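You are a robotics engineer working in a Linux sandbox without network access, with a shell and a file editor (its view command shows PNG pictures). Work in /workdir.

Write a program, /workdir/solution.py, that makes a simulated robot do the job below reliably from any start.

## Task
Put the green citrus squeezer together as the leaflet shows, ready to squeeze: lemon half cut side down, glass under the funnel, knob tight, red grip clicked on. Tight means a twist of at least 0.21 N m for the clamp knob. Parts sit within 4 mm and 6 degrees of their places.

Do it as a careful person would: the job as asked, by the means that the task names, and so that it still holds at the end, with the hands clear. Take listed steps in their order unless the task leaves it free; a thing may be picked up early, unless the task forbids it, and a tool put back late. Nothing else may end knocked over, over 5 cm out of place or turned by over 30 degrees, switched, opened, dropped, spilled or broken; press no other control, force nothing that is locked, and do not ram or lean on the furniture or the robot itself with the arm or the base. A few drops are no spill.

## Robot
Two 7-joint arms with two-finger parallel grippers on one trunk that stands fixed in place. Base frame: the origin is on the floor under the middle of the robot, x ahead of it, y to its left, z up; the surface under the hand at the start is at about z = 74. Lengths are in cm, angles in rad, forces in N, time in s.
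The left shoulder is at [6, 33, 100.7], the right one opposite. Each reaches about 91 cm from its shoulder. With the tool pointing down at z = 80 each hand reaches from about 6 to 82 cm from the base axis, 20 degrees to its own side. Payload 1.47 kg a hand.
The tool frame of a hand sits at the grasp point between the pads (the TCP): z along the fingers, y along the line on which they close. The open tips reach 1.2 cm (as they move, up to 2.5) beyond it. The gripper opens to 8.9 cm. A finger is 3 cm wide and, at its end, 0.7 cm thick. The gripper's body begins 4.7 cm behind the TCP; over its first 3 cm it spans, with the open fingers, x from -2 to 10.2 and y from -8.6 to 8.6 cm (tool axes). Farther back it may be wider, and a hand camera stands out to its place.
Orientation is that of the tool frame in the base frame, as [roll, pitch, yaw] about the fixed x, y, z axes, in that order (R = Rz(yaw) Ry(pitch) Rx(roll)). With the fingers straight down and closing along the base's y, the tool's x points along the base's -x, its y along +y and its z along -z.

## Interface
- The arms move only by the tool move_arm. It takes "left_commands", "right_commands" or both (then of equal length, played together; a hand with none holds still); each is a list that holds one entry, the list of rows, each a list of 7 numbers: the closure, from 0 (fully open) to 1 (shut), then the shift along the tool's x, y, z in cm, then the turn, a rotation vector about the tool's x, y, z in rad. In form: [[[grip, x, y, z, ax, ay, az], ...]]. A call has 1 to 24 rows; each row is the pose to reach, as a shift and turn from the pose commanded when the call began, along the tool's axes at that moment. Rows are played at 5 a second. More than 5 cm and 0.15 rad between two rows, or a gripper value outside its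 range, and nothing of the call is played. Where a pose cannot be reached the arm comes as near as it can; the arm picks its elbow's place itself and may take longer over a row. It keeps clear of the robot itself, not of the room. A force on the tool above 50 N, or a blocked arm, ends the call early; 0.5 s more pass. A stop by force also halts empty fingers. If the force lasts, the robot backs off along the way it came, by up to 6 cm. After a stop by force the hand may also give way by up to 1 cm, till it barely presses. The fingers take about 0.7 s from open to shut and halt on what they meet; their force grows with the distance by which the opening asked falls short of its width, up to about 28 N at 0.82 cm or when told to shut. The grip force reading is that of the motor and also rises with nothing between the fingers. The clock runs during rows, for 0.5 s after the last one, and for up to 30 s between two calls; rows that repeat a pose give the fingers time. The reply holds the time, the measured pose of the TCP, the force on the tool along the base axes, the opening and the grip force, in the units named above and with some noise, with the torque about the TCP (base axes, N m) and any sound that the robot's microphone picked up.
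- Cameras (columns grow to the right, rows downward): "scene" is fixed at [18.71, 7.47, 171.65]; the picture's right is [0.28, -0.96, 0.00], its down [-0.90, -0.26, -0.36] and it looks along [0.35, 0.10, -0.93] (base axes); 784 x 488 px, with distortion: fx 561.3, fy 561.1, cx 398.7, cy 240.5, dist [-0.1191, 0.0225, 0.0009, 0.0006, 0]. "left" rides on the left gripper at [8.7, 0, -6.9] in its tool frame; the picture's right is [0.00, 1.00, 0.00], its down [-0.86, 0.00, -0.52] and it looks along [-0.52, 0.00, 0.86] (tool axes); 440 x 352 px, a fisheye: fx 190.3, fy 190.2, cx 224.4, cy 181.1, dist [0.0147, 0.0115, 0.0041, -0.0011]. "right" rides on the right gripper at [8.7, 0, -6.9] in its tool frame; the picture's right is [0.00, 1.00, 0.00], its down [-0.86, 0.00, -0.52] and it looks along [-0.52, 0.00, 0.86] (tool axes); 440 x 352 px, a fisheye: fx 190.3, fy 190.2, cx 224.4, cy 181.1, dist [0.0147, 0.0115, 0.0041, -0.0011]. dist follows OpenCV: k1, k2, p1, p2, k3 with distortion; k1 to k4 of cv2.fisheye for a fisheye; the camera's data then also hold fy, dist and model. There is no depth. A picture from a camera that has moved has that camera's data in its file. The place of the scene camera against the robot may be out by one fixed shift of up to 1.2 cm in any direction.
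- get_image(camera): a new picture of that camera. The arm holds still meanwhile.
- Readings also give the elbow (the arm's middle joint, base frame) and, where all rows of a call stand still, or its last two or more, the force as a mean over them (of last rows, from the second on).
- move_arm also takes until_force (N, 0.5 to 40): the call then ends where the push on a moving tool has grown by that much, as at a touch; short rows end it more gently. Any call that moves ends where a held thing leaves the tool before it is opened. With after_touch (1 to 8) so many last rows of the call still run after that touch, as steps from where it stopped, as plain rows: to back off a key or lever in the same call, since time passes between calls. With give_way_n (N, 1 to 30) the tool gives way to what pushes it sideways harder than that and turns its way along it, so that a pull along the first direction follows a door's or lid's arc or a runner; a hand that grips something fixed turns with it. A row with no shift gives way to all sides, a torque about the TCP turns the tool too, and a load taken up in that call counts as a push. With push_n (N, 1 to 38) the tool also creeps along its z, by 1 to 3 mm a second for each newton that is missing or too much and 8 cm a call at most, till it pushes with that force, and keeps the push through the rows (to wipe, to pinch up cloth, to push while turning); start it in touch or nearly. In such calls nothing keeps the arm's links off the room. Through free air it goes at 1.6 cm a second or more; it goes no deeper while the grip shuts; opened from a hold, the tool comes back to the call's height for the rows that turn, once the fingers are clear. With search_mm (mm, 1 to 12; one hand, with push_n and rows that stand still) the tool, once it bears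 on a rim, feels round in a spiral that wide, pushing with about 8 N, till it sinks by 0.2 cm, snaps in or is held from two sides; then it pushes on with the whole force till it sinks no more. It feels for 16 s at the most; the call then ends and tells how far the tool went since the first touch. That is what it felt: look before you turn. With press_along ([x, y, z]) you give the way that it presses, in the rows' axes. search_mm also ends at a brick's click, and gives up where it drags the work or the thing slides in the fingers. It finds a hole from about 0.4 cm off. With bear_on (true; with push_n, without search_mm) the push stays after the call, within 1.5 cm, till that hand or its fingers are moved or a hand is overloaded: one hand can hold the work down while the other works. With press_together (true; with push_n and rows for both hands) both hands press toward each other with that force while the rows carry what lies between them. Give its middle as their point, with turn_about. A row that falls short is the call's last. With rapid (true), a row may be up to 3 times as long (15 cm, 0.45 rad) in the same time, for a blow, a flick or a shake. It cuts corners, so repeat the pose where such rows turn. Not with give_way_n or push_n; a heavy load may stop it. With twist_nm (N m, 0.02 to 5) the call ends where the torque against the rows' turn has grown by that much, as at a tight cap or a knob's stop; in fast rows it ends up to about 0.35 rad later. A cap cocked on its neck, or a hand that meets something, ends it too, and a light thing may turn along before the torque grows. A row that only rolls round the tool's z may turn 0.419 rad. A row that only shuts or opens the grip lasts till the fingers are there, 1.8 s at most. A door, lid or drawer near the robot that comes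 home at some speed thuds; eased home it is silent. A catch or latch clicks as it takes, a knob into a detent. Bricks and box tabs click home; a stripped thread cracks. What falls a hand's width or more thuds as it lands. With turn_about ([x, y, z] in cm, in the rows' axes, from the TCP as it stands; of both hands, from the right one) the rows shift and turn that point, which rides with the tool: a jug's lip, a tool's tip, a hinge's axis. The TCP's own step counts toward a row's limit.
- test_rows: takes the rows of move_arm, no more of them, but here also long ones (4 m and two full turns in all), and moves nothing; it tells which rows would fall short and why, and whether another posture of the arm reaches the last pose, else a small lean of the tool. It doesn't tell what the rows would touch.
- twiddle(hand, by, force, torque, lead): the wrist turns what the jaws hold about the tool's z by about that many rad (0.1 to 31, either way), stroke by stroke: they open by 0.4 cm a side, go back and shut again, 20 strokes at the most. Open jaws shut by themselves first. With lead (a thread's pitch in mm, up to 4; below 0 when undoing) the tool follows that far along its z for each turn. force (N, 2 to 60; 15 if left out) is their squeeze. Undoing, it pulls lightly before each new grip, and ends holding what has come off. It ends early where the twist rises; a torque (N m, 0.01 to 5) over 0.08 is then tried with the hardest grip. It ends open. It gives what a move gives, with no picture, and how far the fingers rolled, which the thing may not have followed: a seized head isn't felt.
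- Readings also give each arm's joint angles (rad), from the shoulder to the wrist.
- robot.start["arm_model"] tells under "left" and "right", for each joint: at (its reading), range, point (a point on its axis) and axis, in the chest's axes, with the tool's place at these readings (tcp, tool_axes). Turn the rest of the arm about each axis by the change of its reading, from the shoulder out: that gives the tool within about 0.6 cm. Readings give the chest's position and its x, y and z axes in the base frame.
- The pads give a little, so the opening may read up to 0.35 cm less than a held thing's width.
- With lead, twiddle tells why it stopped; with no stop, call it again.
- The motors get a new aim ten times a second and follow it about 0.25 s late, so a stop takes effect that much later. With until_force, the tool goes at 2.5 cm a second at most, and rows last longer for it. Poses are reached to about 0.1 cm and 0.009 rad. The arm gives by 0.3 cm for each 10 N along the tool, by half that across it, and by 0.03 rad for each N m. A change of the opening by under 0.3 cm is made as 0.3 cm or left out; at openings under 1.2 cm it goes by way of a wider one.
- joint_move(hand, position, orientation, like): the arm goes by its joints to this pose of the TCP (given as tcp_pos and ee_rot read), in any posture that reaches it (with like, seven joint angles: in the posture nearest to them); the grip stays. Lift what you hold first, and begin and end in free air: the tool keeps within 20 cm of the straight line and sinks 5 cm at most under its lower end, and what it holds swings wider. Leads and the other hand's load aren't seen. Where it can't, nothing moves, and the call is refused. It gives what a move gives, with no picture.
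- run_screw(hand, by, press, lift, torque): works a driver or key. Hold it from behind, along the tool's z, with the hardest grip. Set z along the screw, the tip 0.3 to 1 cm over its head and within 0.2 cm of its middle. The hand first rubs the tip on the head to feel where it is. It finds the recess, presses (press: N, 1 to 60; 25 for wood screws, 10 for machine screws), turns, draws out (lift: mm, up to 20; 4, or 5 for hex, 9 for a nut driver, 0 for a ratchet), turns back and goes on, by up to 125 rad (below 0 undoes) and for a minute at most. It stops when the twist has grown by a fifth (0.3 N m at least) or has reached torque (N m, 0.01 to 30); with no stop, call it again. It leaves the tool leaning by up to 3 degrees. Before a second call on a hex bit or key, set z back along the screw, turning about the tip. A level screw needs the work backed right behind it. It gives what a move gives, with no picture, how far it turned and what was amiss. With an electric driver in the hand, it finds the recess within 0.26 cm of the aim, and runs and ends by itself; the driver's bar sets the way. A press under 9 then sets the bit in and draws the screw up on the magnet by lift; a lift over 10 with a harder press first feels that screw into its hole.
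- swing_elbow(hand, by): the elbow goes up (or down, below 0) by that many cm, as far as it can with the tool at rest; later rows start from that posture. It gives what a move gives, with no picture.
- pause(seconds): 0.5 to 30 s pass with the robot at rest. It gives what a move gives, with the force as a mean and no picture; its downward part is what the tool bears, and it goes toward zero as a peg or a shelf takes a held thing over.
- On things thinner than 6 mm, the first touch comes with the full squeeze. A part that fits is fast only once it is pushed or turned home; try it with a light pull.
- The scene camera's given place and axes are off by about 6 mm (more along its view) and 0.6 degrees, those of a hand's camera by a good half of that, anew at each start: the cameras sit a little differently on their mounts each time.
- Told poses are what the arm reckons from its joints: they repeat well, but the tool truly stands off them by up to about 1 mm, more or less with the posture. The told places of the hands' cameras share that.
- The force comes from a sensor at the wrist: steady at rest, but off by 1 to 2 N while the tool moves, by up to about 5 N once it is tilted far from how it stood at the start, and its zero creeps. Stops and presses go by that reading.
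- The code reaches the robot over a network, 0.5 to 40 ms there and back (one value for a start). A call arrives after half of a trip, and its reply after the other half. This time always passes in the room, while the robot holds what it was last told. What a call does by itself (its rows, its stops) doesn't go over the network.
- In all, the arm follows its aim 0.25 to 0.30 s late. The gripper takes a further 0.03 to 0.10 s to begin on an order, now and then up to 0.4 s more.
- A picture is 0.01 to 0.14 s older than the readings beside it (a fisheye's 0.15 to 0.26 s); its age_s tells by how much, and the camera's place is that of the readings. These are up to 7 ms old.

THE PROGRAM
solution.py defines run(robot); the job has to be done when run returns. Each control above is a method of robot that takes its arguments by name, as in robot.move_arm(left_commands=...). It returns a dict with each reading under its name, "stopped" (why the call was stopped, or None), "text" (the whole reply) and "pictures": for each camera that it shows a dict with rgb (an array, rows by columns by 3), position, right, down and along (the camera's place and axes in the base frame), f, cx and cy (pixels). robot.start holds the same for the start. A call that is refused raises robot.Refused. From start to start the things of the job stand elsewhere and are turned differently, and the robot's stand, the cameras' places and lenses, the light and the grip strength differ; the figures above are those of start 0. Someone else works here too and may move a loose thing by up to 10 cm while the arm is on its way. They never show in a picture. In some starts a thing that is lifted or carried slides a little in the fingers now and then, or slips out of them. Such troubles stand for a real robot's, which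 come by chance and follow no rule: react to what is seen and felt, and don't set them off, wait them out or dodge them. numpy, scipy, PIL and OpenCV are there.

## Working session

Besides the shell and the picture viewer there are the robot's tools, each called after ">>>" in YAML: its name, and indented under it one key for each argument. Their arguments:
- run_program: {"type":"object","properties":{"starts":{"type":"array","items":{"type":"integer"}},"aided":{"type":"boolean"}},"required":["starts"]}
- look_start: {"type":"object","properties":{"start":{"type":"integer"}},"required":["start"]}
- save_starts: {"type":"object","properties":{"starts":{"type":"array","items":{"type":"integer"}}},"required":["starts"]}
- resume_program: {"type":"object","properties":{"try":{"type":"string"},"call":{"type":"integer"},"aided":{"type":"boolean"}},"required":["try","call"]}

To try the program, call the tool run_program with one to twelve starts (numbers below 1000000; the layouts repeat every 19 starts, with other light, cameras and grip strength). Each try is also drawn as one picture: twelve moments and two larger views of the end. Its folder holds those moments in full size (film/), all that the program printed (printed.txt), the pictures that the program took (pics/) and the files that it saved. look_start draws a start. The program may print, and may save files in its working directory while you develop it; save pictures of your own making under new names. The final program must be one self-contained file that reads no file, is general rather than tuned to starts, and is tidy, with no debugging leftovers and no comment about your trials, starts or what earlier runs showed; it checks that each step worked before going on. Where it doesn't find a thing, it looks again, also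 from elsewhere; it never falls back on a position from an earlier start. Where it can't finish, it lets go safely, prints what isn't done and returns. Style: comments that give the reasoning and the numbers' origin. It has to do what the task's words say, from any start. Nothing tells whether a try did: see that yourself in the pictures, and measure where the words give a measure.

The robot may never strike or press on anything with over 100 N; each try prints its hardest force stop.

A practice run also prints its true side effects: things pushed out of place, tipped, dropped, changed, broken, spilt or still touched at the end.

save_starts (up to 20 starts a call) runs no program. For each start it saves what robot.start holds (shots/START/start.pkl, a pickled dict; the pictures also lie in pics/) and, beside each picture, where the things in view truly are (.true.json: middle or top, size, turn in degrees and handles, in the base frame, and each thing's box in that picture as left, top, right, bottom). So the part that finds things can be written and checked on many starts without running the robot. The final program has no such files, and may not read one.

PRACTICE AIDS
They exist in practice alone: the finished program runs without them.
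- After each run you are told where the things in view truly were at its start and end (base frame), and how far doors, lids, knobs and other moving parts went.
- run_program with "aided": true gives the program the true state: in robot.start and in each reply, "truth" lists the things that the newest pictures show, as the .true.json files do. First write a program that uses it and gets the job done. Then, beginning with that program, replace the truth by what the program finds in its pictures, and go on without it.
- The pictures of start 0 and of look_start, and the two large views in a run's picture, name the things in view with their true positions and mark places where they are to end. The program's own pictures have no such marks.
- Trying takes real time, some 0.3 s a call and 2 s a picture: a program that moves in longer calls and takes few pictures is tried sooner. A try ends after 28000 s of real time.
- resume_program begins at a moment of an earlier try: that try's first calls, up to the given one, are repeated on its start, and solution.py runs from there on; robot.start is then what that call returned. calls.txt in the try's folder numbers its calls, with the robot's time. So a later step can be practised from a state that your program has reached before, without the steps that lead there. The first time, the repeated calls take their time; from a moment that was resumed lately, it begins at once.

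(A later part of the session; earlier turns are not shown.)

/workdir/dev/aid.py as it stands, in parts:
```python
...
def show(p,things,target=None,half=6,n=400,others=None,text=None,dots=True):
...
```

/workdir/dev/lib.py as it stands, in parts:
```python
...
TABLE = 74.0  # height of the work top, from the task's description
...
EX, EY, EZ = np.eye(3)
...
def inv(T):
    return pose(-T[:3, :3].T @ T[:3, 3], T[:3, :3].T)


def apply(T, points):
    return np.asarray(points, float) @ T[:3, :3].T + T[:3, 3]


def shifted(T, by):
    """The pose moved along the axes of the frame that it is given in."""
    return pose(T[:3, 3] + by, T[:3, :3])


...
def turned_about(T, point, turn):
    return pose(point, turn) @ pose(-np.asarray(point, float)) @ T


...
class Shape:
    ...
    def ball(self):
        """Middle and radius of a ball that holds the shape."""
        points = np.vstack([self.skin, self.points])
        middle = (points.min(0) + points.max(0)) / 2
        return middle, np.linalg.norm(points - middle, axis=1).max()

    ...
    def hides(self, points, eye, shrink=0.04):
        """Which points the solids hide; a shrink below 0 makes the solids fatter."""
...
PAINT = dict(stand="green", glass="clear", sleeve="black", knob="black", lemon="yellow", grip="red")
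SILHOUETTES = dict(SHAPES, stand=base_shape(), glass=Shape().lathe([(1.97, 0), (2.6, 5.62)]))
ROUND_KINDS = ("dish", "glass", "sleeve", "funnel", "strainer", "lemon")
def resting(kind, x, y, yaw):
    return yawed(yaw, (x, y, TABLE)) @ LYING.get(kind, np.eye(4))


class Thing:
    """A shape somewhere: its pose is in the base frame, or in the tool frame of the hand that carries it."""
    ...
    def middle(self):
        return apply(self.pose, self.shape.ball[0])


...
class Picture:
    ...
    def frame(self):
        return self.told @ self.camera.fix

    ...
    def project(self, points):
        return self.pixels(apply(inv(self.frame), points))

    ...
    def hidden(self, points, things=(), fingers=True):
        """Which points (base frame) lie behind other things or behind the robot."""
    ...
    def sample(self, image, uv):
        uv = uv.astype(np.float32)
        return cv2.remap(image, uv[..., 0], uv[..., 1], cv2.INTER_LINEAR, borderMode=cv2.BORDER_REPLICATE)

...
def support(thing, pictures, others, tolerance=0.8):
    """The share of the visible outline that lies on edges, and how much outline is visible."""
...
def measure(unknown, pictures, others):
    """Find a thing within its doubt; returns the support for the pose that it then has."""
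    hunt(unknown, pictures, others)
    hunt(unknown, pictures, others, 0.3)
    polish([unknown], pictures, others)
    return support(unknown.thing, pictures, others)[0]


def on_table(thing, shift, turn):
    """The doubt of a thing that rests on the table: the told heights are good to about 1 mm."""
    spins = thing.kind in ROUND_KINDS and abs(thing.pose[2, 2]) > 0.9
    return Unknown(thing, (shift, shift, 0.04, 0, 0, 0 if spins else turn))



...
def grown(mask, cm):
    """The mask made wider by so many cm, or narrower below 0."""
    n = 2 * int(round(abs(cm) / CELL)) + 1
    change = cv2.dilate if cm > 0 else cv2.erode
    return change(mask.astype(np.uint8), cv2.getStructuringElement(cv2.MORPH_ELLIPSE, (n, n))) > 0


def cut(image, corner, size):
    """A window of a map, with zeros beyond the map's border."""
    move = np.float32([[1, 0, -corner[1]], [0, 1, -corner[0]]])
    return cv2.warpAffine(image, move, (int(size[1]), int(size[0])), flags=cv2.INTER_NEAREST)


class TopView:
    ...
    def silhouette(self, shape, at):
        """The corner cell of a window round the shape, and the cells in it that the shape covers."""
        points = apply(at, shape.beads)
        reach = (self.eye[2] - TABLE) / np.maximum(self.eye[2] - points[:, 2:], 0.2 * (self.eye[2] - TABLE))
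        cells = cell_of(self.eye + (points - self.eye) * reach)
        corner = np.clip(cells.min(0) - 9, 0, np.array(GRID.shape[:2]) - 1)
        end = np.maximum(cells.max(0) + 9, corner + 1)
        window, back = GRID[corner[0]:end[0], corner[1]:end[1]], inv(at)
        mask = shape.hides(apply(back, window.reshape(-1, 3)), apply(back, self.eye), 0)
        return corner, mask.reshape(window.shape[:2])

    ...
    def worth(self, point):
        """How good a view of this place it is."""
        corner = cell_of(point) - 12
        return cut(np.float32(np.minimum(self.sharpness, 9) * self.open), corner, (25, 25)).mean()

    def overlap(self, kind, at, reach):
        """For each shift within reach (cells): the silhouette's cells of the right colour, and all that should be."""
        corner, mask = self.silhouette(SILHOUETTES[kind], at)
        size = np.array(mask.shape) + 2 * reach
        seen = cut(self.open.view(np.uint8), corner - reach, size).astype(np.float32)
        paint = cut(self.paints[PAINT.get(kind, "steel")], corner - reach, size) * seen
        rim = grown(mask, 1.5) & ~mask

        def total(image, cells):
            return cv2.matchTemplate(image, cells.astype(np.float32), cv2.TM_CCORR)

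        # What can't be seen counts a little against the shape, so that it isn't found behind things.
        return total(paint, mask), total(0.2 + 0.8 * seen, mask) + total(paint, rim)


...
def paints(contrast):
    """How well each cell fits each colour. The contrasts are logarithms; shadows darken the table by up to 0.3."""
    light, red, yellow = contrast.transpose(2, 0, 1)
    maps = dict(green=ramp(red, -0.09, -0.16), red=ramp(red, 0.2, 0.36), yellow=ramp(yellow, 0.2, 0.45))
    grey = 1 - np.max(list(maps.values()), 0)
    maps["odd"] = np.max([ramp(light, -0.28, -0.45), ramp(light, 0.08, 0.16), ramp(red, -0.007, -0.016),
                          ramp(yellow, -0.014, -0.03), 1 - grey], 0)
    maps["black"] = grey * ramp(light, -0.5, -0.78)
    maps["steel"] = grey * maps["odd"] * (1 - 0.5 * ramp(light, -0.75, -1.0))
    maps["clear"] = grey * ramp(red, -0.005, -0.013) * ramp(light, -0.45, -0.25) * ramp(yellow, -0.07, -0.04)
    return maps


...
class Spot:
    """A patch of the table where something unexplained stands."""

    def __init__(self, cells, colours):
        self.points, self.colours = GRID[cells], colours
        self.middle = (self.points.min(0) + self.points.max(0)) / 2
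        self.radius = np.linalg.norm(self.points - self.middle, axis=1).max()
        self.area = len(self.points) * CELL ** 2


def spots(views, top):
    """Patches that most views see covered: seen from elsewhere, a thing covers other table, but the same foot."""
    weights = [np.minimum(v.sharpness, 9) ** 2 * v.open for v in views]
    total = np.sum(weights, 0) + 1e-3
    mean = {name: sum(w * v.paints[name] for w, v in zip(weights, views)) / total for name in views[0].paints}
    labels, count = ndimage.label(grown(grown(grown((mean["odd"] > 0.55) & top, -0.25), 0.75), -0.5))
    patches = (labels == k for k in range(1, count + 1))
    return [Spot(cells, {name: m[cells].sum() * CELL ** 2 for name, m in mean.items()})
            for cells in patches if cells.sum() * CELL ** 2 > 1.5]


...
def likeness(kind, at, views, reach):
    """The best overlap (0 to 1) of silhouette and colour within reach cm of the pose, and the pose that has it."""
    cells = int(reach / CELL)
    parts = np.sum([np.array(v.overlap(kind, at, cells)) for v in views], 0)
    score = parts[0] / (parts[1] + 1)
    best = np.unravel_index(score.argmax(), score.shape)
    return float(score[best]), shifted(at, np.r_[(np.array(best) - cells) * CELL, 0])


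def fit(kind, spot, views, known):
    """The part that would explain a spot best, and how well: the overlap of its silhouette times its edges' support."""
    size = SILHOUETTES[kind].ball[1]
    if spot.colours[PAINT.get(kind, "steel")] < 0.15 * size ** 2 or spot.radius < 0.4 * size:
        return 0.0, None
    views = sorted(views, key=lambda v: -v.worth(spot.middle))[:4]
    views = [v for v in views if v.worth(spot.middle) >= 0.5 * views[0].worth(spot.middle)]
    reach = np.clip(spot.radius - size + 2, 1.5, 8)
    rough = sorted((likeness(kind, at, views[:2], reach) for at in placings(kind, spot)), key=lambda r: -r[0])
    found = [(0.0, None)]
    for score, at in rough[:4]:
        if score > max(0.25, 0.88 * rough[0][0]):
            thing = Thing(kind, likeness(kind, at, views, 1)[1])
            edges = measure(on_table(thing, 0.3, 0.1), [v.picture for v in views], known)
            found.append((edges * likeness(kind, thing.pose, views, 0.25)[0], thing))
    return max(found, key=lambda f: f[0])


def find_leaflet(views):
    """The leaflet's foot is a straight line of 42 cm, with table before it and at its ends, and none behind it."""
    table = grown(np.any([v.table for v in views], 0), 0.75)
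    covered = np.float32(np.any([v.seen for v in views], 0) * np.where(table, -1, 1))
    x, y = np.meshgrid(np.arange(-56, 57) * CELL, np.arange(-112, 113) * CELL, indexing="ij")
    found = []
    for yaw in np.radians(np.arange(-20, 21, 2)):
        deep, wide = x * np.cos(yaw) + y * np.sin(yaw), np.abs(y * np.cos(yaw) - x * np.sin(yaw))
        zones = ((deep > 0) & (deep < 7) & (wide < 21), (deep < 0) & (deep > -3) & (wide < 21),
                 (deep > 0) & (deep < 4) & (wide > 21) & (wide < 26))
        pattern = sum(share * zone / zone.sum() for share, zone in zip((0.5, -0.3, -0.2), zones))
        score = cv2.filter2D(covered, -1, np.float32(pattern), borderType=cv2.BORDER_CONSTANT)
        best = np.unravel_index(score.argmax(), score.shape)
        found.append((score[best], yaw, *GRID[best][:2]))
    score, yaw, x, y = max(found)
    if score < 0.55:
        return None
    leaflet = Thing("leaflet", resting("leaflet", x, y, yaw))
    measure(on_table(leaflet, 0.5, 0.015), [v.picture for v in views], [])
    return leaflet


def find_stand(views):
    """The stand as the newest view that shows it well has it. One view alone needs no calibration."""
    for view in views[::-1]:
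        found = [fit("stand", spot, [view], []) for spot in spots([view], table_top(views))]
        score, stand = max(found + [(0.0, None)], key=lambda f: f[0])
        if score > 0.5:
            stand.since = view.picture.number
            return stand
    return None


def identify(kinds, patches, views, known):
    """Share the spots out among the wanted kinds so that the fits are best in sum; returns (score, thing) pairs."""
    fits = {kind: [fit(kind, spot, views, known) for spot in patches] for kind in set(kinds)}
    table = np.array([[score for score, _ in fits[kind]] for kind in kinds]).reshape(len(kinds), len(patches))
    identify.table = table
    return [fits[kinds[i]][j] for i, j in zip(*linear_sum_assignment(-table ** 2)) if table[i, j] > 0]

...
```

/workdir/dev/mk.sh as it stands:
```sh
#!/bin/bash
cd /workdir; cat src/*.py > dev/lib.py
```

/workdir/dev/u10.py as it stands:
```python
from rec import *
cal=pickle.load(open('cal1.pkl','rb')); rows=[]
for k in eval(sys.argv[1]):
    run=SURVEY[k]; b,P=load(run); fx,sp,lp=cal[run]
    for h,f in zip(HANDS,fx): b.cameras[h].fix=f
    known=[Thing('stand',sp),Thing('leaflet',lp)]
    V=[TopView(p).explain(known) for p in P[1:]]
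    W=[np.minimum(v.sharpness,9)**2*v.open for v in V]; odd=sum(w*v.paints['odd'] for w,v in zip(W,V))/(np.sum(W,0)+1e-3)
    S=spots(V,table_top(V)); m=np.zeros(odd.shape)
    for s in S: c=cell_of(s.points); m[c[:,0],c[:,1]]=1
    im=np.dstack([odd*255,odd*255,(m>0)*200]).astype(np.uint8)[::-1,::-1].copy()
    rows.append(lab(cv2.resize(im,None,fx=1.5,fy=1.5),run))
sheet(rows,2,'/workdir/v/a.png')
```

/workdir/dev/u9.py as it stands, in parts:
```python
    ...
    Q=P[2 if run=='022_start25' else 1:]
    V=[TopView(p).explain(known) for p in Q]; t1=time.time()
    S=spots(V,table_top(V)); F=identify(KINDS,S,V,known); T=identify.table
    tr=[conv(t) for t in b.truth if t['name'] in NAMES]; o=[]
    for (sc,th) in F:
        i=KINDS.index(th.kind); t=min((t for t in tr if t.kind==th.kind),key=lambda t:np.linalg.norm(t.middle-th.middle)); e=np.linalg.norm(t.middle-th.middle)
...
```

View /workdir/v/a.png

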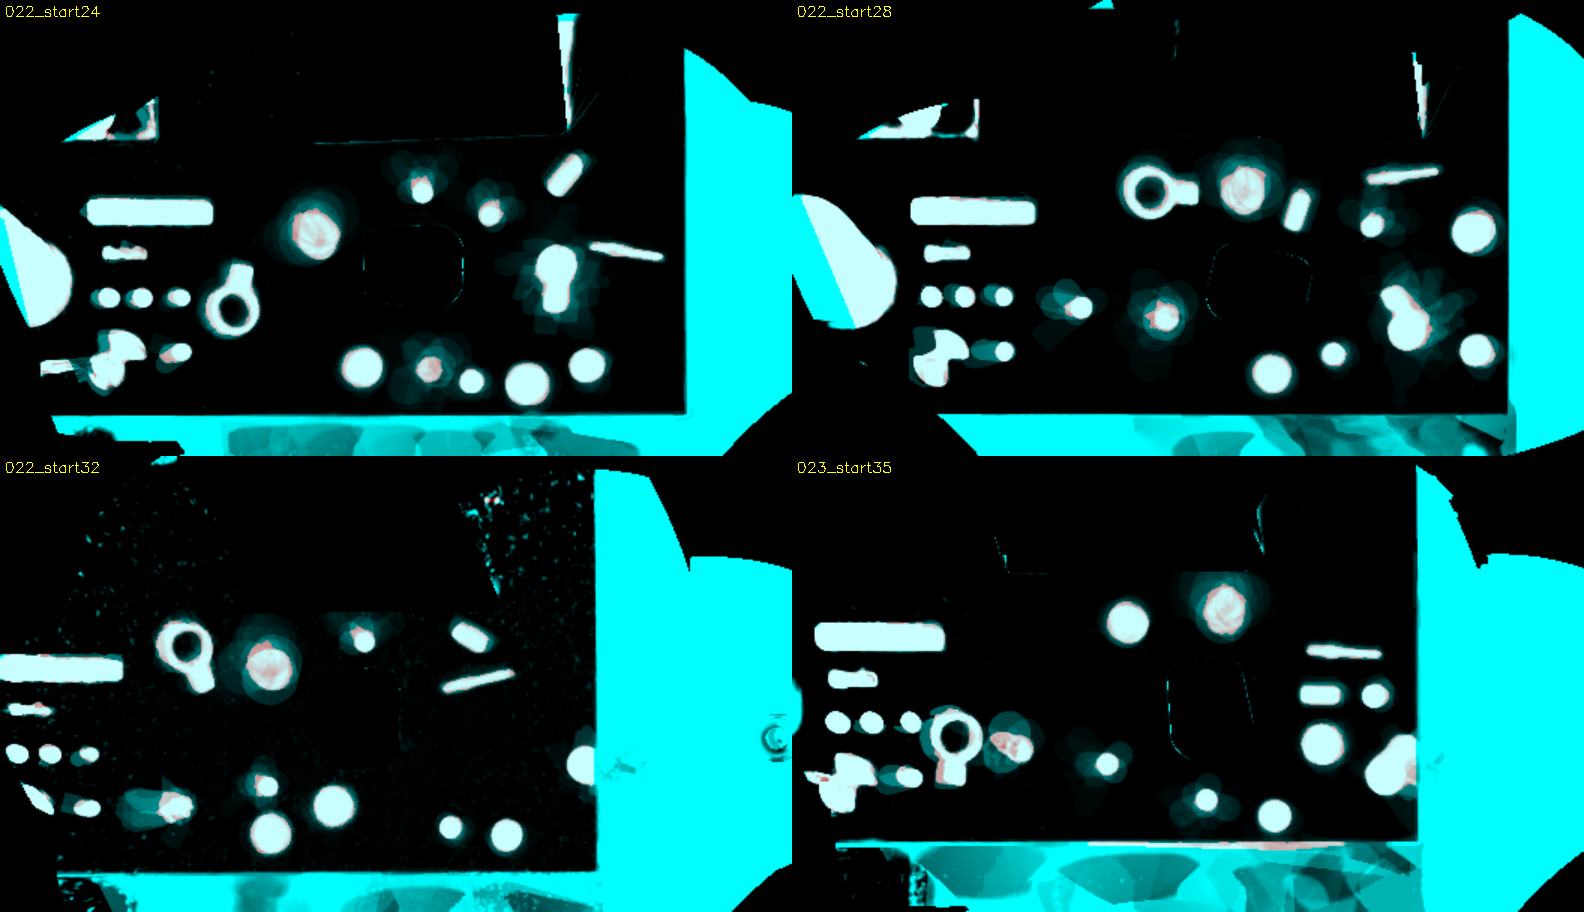

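```bash
cd /workdir; cat > src/45_top.py <<'E'


# ---------------------------------------------------------------- finding
# A picture is laid out on the table's plane. The table is plain, so whatever
# differs from it there is a thing, and a shape's silhouette tells which.

CELL = 0.25
GRID = np.stack(np.meshgrid(np.arange(24, 100, CELL), np.arange(-56, 76, CELL), TABLE, indexing="ij"), -1)[:, :, 0]


def cell_of(point):
    return np.rint((np.asarray(point)[..., :2] - GRID[0, 0, :2]) / CELL).astype(int)


def grown(mask, cm):
    """The mask made wider by so many cm, or narrower below 0."""
    n = 2 * int(round(abs(cm) / CELL)) + 1
    change = cv2.dilate if cm > 0 else cv2.erode
    return change(mask.astype(np.uint8), cv2.getStructuringElement(cv2.MORPH_ELLIPSE, (n, n))) > 0


def largest(mask):
    labels = ndimage.label(mask)[0]
    return labels == 1 + np.bincount(labels.ravel(), minlength=2)[1:].argmax()


def cut(image, corner, size):
    """A window of a map, with zeros beyond the map's border."""
    move = np.float32([[1, 0, -corner[1]], [0, 1, -corner[0]]])
    return cv2.warpAffine(image, move, (int(size[1]), int(size[0])), flags=cv2.INTER_NEAREST)


def ramp(values, none, full):
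    return np.clip((values - none) / (full - none), 0, 1).astype(np.float32)


def surface(colour, plain, sample):
    """Follow the light and shade of the surface that the sample cells show: its colour, and where it lies bare."""
    usual = np.median(colour[sample], 0)
    likely = bare = plain & (np.abs(colour - usual) < (0.6, 0.035, 0.05)).all(2)
    for _ in range(3):
        weight = bare.astype(np.float32)[..., None]
        ground = cv2.GaussianBlur(colour * weight, (0, 0), 8) + 0.002 * usual
        ground /= cv2.GaussianBlur(weight, (0, 0), 8)[..., None] + 0.002
        bare = likely & (np.abs(colour - ground) < (0.08, 0.02, 0.03)).all(2)
    return ground, bare


def paints(contrast, rough):
    """How well each cell fits each colour. The contrasts are logarithms; shadows darken the table by up to 0.3."""
    light, red, yellow = contrast.transpose(2, 0, 1)
    maps = dict(green=ramp(red, -0.09, -0.16), red=ramp(red, 0.2, 0.36), yellow=ramp(yellow, 0.2, 0.45))
    grey = 1 - np.max(list(maps.values()), 0)
    maps["odd"] = np.max([ramp(light, -0.28, -0.45), ramp(light, 0.08, 0.16), ramp(red, -0.007, -0.016),
                          ramp(yellow, -0.014, -0.03), ramp(rough, 10, 18), 1 - grey], 0)
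    maps["black"] = grey * ramp(light, -0.5, -0.78)
    maps["steel"] = grey * maps["odd"] * (1 - 0.4 * ramp(light, -0.8, -1.1))
    maps["clear"] = grey * ramp(red, -0.005, -0.013) * ramp(light, -0.45, -0.25) * ramp(yellow, -0.07, -0.04)
    return maps


class TopView:
    def __init__(self, picture):
        self.picture, self.eye = picture, picture.frame[:3, 3]
        uv, coarse = picture.project(GRID), GRID[::4, ::4]
        covered = picture.hidden(coarse.reshape(-1, 3), picture.loads).reshape(coarse.shape[:2])
        # Pixels per cm along the line of sight, where they are fewest.
        self.sharpness = picture.data["f"] * (self.eye[2] - TABLE) / ((GRID - self.eye) ** 2).sum(2)
        self.seen = picture.inside(uv, 6) & (self.sharpness > 2.2) & ~grown(covered.repeat(4, 0).repeat(4, 1), 1)
        self.open = self.seen
        smooth, dx, dy = picture.slopes
        rgb = picture.sample(smooth, uv) + 10
        r, g, b = np.log(rgb).transpose(2, 0, 1)
        colour = cv2.GaussianBlur(np.dstack([(r + g + b) / 3, r - g, g - b]), (0, 0), 0.8)
        rough = cv2.blur(picture.sample(np.sqrt((dx * dx + dy * dy).mean(2)), uv) / rgb.mean(2), (3, 3))
        # The work table is what most of the ground ahead of the robot shows.
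        ahead = self.seen & (np.abs(GRID[..., :2] - (60, 20)) < (18, 42)).all(2)
        ahead = ahead if ahead.any() else ~ahead
        rough /= np.percentile(rough[ahead], 35) + 1e-6
        plain = self.seen & (rough < 2.2)
        ground, bare = surface(colour, plain, ahead & (rough < 2.2))
        # Its edge is a line that parts it from a floor of much the same colour.
        self.tables = [largest(grown(bare, -0.25))]
        # A part may also stand on the paler table that joins it on the right.
        beside = largest(plain & (colour[..., 0] > ground[..., 0] - 0.1) & (colour[..., 2] < ground[..., 2] - 0.06))
        if beside.sum() * CELL ** 2 > 100 and GRID[beside][:, 1].mean() < 0:
            pale = surface(colour, plain & ~bare, beside)[0]
            nearer = ndimage.distance_transform_edt(~beside) < ndimage.distance_transform_edt(~self.tables[0])
            ground = np.where(nearer[..., None], pale, ground)
            self.tables.append(beside)
        self.paints = paints(colour - ground, rough)

    def silhouette(self, shape, at):
        """The corner cell of a window round the shape, and the cells in it that the shape covers."""
        points = apply(at, shape.beads)
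        reach = (self.eye[2] - TABLE) / np.maximum(self.eye[2] - points[:, 2:], 0.2 * (self.eye[2] - TABLE))
        cells = cell_of(self.eye + (points - self.eye) * reach)
        corner = np.clip(cells.min(0) - 9, 0, np.array(GRID.shape[:2]) - 1)
        end = np.maximum(cells.max(0) + 9, corner + 1)
        window, back = GRID[corner[0]:end[0], corner[1]:end[1]], inv(at)
        mask = shape.hides(apply(back, window.reshape(-1, 3)), apply(back, self.eye), 0)
        return corner, mask.reshape(window.shape[:2])

    def explain(self, things, top):
        """Leave open only that part of the table's top which these things don't account for."""
        covered = np.zeros(self.seen.shape, bool)
        for thing in things:
            if thing.carrier is None and thing.kind != "other" and self.picture.number >= thing.since:
                (i, j), mask = self.silhouette(thing.shape if thing.kind != "glass" else SILHOUETTES["glass"], thing.pose)
                covered[i:i + mask.shape[0], j:j + mask.shape[1]] |= mask
        self.open = self.seen & top & ~grown(covered, 0.75)
        return self

    def worth(self, point):
        """How good a view of this place it is."""
        return cut(np.float32(np.minimum(self.sharpness, 9) * self.open), cell_of(point) - 12, (25, 25)).mean()

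    def overlap(self, kind, at, reach):
        """For each shift within reach (cells): the right colour inside the silhouette, its area, that colour round it."""
        corner, mask = self.silhouette(SILHOUETTES[kind], at)
        size = np.array(mask.shape) + 2 * reach
        seen = cut(self.open.view(np.uint8), corner - reach, size).astype(np.float32)
        paint = cut(self.paints[PAINT.get(kind, "steel")], corner - reach, size) * seen
        rim = 0.3 * (grown(mask, 0.5) & ~mask) + (grown(mask, 1.75) & ~grown(mask, 0.5))
        # What can't be seen counts a little against the shape, so that it isn't found behind things.
        return [cv2.matchTemplate(image, np.float32(cells), cv2.TM_CCORR)
                for image, cells in ((paint, mask), (0.1 + 0.9 * seen, mask), (paint, rim))]


def table_top(views):
    """The cells within the outlines of the tables that these views show."""
    top = np.zeros(GRID.shape[:2], np.uint8)
    for k in (0, 1):
        cells = np.vstack([np.argwhere(table) for v in views for table in v.tables[k:k + 1]] + [np.zeros((0, 2))])
        if len(cells):
            cv2.fillConvexPoly(top, cv2.convexHull(cells[:, ::-1].astype(np.int32)), 1)
    return grown(top, -0.5)


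class Spot:
    """A patch of the table where something unexplained stands."""

    def __init__(self, cells, colours):
        self.points, self.colours = GRID[cells], colours
        self.middle = (self.points.min(0) + self.points.max(0)) / 2
        self.radius = np.linalg.norm(self.points - self.middle, axis=1).max()
        self.thickness = 2 * CELL * ndimage.distance_transform_edt(cells).max()


def spots(views, known):
    """Patches that most views see covered: seen from elsewhere, a thing covers other table, but the same foot."""
    top = table_top(views)
    weights = [np.minimum(v.sharpness, 9) ** 2 * v.explain(known, top).open for v in views]
    total = np.sum(weights, 0) + 1e-3
    mean = {name: sum(w * v.paints[name] for w, v in zip(weights, views)) / total for name in views[0].paints}
    labels, count = ndimage.label(grown(grown(grown(mean["odd"] > 0.55, -0.25), 0.75), -0.5))
    patches = (labels == k for k in range(1, count + 1))
    return [Spot(cells, {name: m[cells].sum() * CELL ** 2 for name, m in mean.items()})
            for cells in patches if cells.sum() * CELL ** 2 > 2]


def placings(kind, spot):
    """The ways in which a part may rest with its middle on a spot, and the step in yaw between them."""
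    period = dict(grip=np.pi, rod=np.pi, knob=np.pi / 4).get(kind, 2 * np.pi)
    count = 1 if kind in ROUND_KINDS else dict(grip=8, rod=15, knob=1).get(kind, 16)
    poses = [resting(kind, 0, 0, k * period / count) for k in range(count)]
    return [shifted(at, (spot.middle - apply(at, SILHOUETTES[kind].ball[0])) * (1, 1, 0)) for at in poses], period / count


def likeness(kind, at, views, reach):
    """The best overlap (0 to 1) of silhouette and colour within reach cm of the pose, and the pose that has it."""
    cells = int(reach / CELL)
    inside, area, round_it = np.sum([v.overlap(kind, at, cells) for v in views], 0)
    score = inside / (area + 1) * inside / (inside + round_it + 1)
    best = np.unravel_index(score.argmax(), score.shape)
    return float(score[best]), shifted(at, np.r_[(np.array(best) - cells) * CELL, 0])


def spun(kind, at, angle):
    """A resting part turned about the upright through its middle."""
    return turned_about(at, apply(at, SILHOUETTES[kind].ball[0]), EZ * angle)


def fit(kind, spot, views, known):
    """The part that would explain a spot best, and how well: the overlap of its silhouette times its edges' support."""
    size = SILHOUETTES[kind].ball[1]
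    if spot.colours[PAINT.get(kind, "steel")] < 0.15 * size ** 2 or spot.radius < 0.35 * size:
        return 0.0, None
    views = sorted(views, key=lambda v: -v.worth(spot.middle))[:4]
    views = [v for v in views if v.worth(spot.middle) >= 0.5 * views[0].worth(spot.middle)]
    reach = np.clip(abs(spot.radius - size) + 1.5, 1.5, 8)
    poses, step = placings(kind, spot)
    rough = sorted((likeness(kind, at, views[:2], reach) for at in poses), key=lambda r: -r[0])
    tries = [at for score, at in rough[:3] if score > max(0.3, 0.85 * rough[0][0])]
    if tries and kind == "rod":  # its silhouette hardly tells its ends apart
        tries = [tries[0], spun(kind, tries[0], np.pi)]
    found = [(0.0, None)]
    for at in tries:
        turns = (0,) if kind in ROUND_KINDS else (-step / 3, 0, step / 3)
        thing = Thing(kind, max((likeness(kind, spun(kind, at, a), views, 1) for a in turns), key=lambda r: r[0])[1])
        edges = measure(on_table(thing, 0.3, step / 4), [v.picture for v in views], known)
        found.append((edges * likeness(kind, thing.pose, views, 0.25)[0], thing))
    return max(found, key=lambda f: f[0])


def identify(kinds, patches, views, known):
    """Share the spots out among the wanted kinds so that the fits are best in sum; returns (score, thing) pairs."""
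    fits = {kind: [fit(kind, spot, views, known) for spot in patches] for kind in set(kinds)}
    table = np.array([[score for score, _ in fits[kind]] for kind in kinds]).reshape(len(kinds), len(patches))
    identify.table = table
    shared = [fits[kinds[i]][j] for i, j in zip(*linear_sum_assignment(-table ** 2)) if table[i, j] > 0]
    found = []
    for score, thing in sorted(shared, key=lambda f: -f[0]):
        if all(np.linalg.norm((thing.middle - t.middle)[:2]) > 2.5 for _, t in found):  # two spots, one thing
            found.append((score, thing))
    return found


def find_stand(views):
    """The stand as the newest view that shows it well has it. One view alone needs no calibration."""
    for view in views[::-1]:
        score, stand = max([fit("stand", spot, [view], []) for spot in spots([view], [])] + [(0.0, None)],
                           key=lambda f: f[0])
        if score > 0.45:
            stand.since = view.picture.number
            return stand
    return None


def find_leaflet(views):
    """The leaflet's foot is a straight line of 42 cm, with table before it and at its ends, and none behind it."""
    table = grown(np.any([t for v in views for t in v.tables], 0), 0.75)
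    covered = np.float32(np.any([v.seen for v in views], 0) * np.where(table, -1, 1))
    x, y = np.meshgrid(np.arange(-56, 57) * CELL, np.arange(-112, 113) * CELL, indexing="ij")
    found = []
    for yaw in np.radians(np.arange(-20, 21, 2)):
        deep, wide = x * np.cos(yaw) + y * np.sin(yaw), np.abs(y * np.cos(yaw) - x * np.sin(yaw))
        zones = ((deep > 0) & (deep < 7) & (wide < 21), (deep < 0) & (deep > -3) & (wide < 21),
                 (deep > 0) & (deep < 4) & (wide > 21) & (wide < 26))
        pattern = sum(share * zone / zone.sum() for share, zone in zip((0.5, -0.3, -0.2), zones))
        score = cv2.filter2D(covered, -1, np.float32(pattern), borderType=cv2.BORDER_CONSTANT)
        best = np.unravel_index(score.argmax(), score.shape)
        found.append((score[best], yaw, *GRID[best][:2]))
    score, yaw, x, y = max(found)
    if score < 0.55:
        return None
    leaflet = Thing("leaflet", resting("leaflet", x, y, yaw))
    measure(on_table(leaflet, 0.5, 0.015), [v.picture for v in views], [])
    return leaflet
E
dev/mk.sh; cd dev; sed -i 's/V=\[TopView(p).explain(known) for p in Q\]/V=[TopView(p) for p in Q]/; s/S=spots(V,table_top(V))/S=spots(V,known)/; s/for (sc,th) in F:/for (sc,th) in sorted(F,key=lambda f:KINDS.index(f[1].kind)):/' u9.py u10.py
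export OMP_NUM_THREADS=1 OPENBLAS_NUM_THREADS=1; (python u9.py 'slice(0,10)' a > a.txt & python u9.py 'slice(10,19)' b > b.txt; wait); cat a.txt b.txt
```

```text
0 21 12 dis 54/51/44 gla 42/14/0 sle 66/17/15 sle 63/18/15 bra 58/12/14 fun 44/18/18 str 58/44/51 lem 73/0/0 hea 52/22/20 kno 43/14/18 rod 27/6/22 BAD0.9 gri 64/0/21 3 24
1 23 12 dis 57/40/43 gla 32/10/5 sle 56/18/23 sle 50/16/23 bra 49/11/15 fun 50/20/16 str 49/43/40 lem 63/0/0 hea 51/19/12 kno 38/23/18 rod 26/0/24 BAD0.9 gri 57/0/11 3 25
21 23 12 dis 51/46/42 gla 34/12/13 sle 58/18/24 sle 54/17/24 bra 56/13/20 fun 43/26/16 str 55/42/46 lem 70/0/0 hea 51/23/12 kno 43/20/18 rod 34/0/25 gri 65/0/24 2 23
22 22 12 dis 59/43/55 gla 39/12/0 sle 64/21/19 sle 64/20/19 bra 48/15/15 fun 50/26/16 str 60/55/43 lem 71/0/0 hea 52/21/11 kno 45/19/21 rod 30/6/17 BAD0.3 gri 63/0/20 3 30
23 22 12 dis 58/52/42 gla 37/12/0 sle 68/18/23 sle 62/20/23 bra 63/13/23 fun 47/25/18 str 56/42/52 lem 70/0/44 hea 54/24/13 kno 51/23/20 rod 40/0/21 gri 56/0/34 3 23
24 23 12 dis 50/48/40 gla 38/12/0 sle 54/15/18 sle 53/13/18 bra 56/13/15 fun 54/24/15 str 51/40/48 lem 74/0/0 hea 50/16/10 kno 44/18/15 rod 35/24/26 BAD89.4 gri 51/0/12 3 24
25 21 12 dis 51/44/40 gla 38/12/6 sle 65/20/21 sle 55/23/21 bra 51/10/20 fun 43/20/17 str 52/40/44 lem 75/0/0 hea 51/18/14 kno 44/19/23 rod 36/0/19 BAD0.4 gri 65/0/29 3 26
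26 23 12 dis 54/23/42 gla 46/17/11 sle 71/24/20 sle 67/20/20 bra 53/15/15 fun 45/20/14 str 59/42/23 lem 74/0/0 hea 36/16/17 kno 47/17/24 rod 37/3/29 gri 59/5/16 3 31
27 23 12 dis 58/48/40 gla 39/8/1 sle 66/18/17 sle 58/19/17 bra 50/12/9 fun 50/20/16 str 53/40/48 lem 62/0/0 hea 53/16/14 kno 47/17/19 rod 24/0/24 BAD0.8 gri 66/0/19 3 29
28 22 12 dis 55/47/43 gla 49/12/5 sle 64/19/16 sle 62/14/16 bra 50/15/16 fun 40/22/21 str 55/43/47 lem 69/0/0 hea 49/16/13 kno 38/16/19 rod 34/11/32 BAD12.9 gri 59/0/12 3 25
29 24 12 dis 56/51/48 gla 40/12/17 sle 62/19/22 sle 60/19/22 bra 53/13/10 fun 53/18/24 str 57/48/51 lem 76/0/0 hea 49/18/14 kno 44/22/19 rod 27/0/27 BAD0.7 gri 63/0/12 3 28
30 23 12 dis 49/46/44 gla 43/10/14 sle 73/22/15 sle 59/20/15 bra 59/16/16 fun 52/23/22 str 54/44/46 lem 64/0/0 hea 49/15/20 kno 36/15/22 rod 26/5/21 BAD0.8 gri 61/0/20 3 29
31 21 12 dis 55/46/41 gla 38/14/0 sle 67/23/17 sle 59/19/17 bra 52/13/11 fun 48/20/19 str 55/41/46 lem 67/0/0 hea 56/19/10 kno 45/17/23 rod 27/4/22 gri 68/0/14 3 30
32 23 12 dis 58/47/42 gla 47/19/8 sle 64/20/23 sle 55/19/23 bra 55/15/20 fun 48/21/24 str 56/42/47 lem 64/0/0 hea 45/24/45 kno 45/19/20 rod 32/0/21 BAD0.2 gri 62/0/33 3 27
33 23 12 dis 46/37/46 gla 37/10/0 sle 67/16/17 sle 56/19/17 bra 43/12/17 fun 45/24/22 str 60/51/37 lem 77/0/0 hea 56/17/16 kno 45/17/19 rod 41/11/30 BAD57.0 gri 70/0/24 2 22
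34 20 12 dis 52/49/43 gla 44/12/10 sle 65/18/14 sle 63/20/14 bra 60/12/16 fun 40/26/18 str 55/43/49 lem 69/0/0 hea 57/18/14 kno 45/14/20 rod 34/0/17 BAD0.4 gri 70/0/10 3 24
35 20 11 dis 55/50/39 sle 71/18/21 sle 68/20/21 bra 55/45/21 fun 43/21/19 str 55/39/50 lem 70/0/44 hea 41/18/15 kno 43/21/20 rod 38/0/21 gri 68/0/32 3 22
36 23 12 dis 60/52/48 gla 42/14/0 sle 63/17/22 sle 61/19/22 bra 57/14/16 fun 53/20/22 str 55/48/52 lem 67/0/0 hea 49/19/16 kno 46/22/19 rod 41/0/19 gri 67/0/21 3 26
37 23 12 dis 46/44/38 gla 36/13/11 sle 64/17/20 sle 54/19/20 bra 55/9/11 fun 41/23/19 str 48/38/44 lem 75/0/0 hea 51/18/11 kno 42/20/19 rod 36/6/16 gri 69/0/14 3 33
```

```bash
cd /workdir; ls; ls src dev; wc -l src/*; cat dev/mk.sh
```

```text
dev
pics
runs
shots
solution.py
src
start0
tr.py
v
dev:
__pycache__
a.txt
aid.py
b.txt
cal0.pkl
cal1.pkl
e1.py
e2.py
e3.py
e4.py
id_a.pkl
id_b.pkl
kin.py
lib.py
lib0.py
lib1.py
m1.py
m2.py
m3.py
m4.py
m5.py
m6.py
mk.sh
mount0.pkl
par4.pkl
proto.py
rec.py
s1.py
s2.py
shape_dev.py
t1.py
t2.py
t3.py
t4.py
t5.py
t6.py
t7.py
t8.py
u1.py
u10.py
u2.py
u3.py
u4.py
u5.py
u6.py
u7.py
u8.py
u9.py
vt.py

src:
10_geom.py
20_shape.py
30_parts.py
40_vision.py
45_top.py
50_arm.py
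55_grasps.py
60_body.py
80_mover.py
   77 src/10_geom.py
  174 src/20_shape.py
  203 src/30_parts.py
  276 src/40_vision.py
  249 src/45_top.py
  210 src/50_arm.py
  108 src/55_grasps.py
   61 src/60_body.py
  125 src/80_mover.py
 1483 total
#!/bin/bash
cd /workdir; cat src/*.py > dev/lib.py
```

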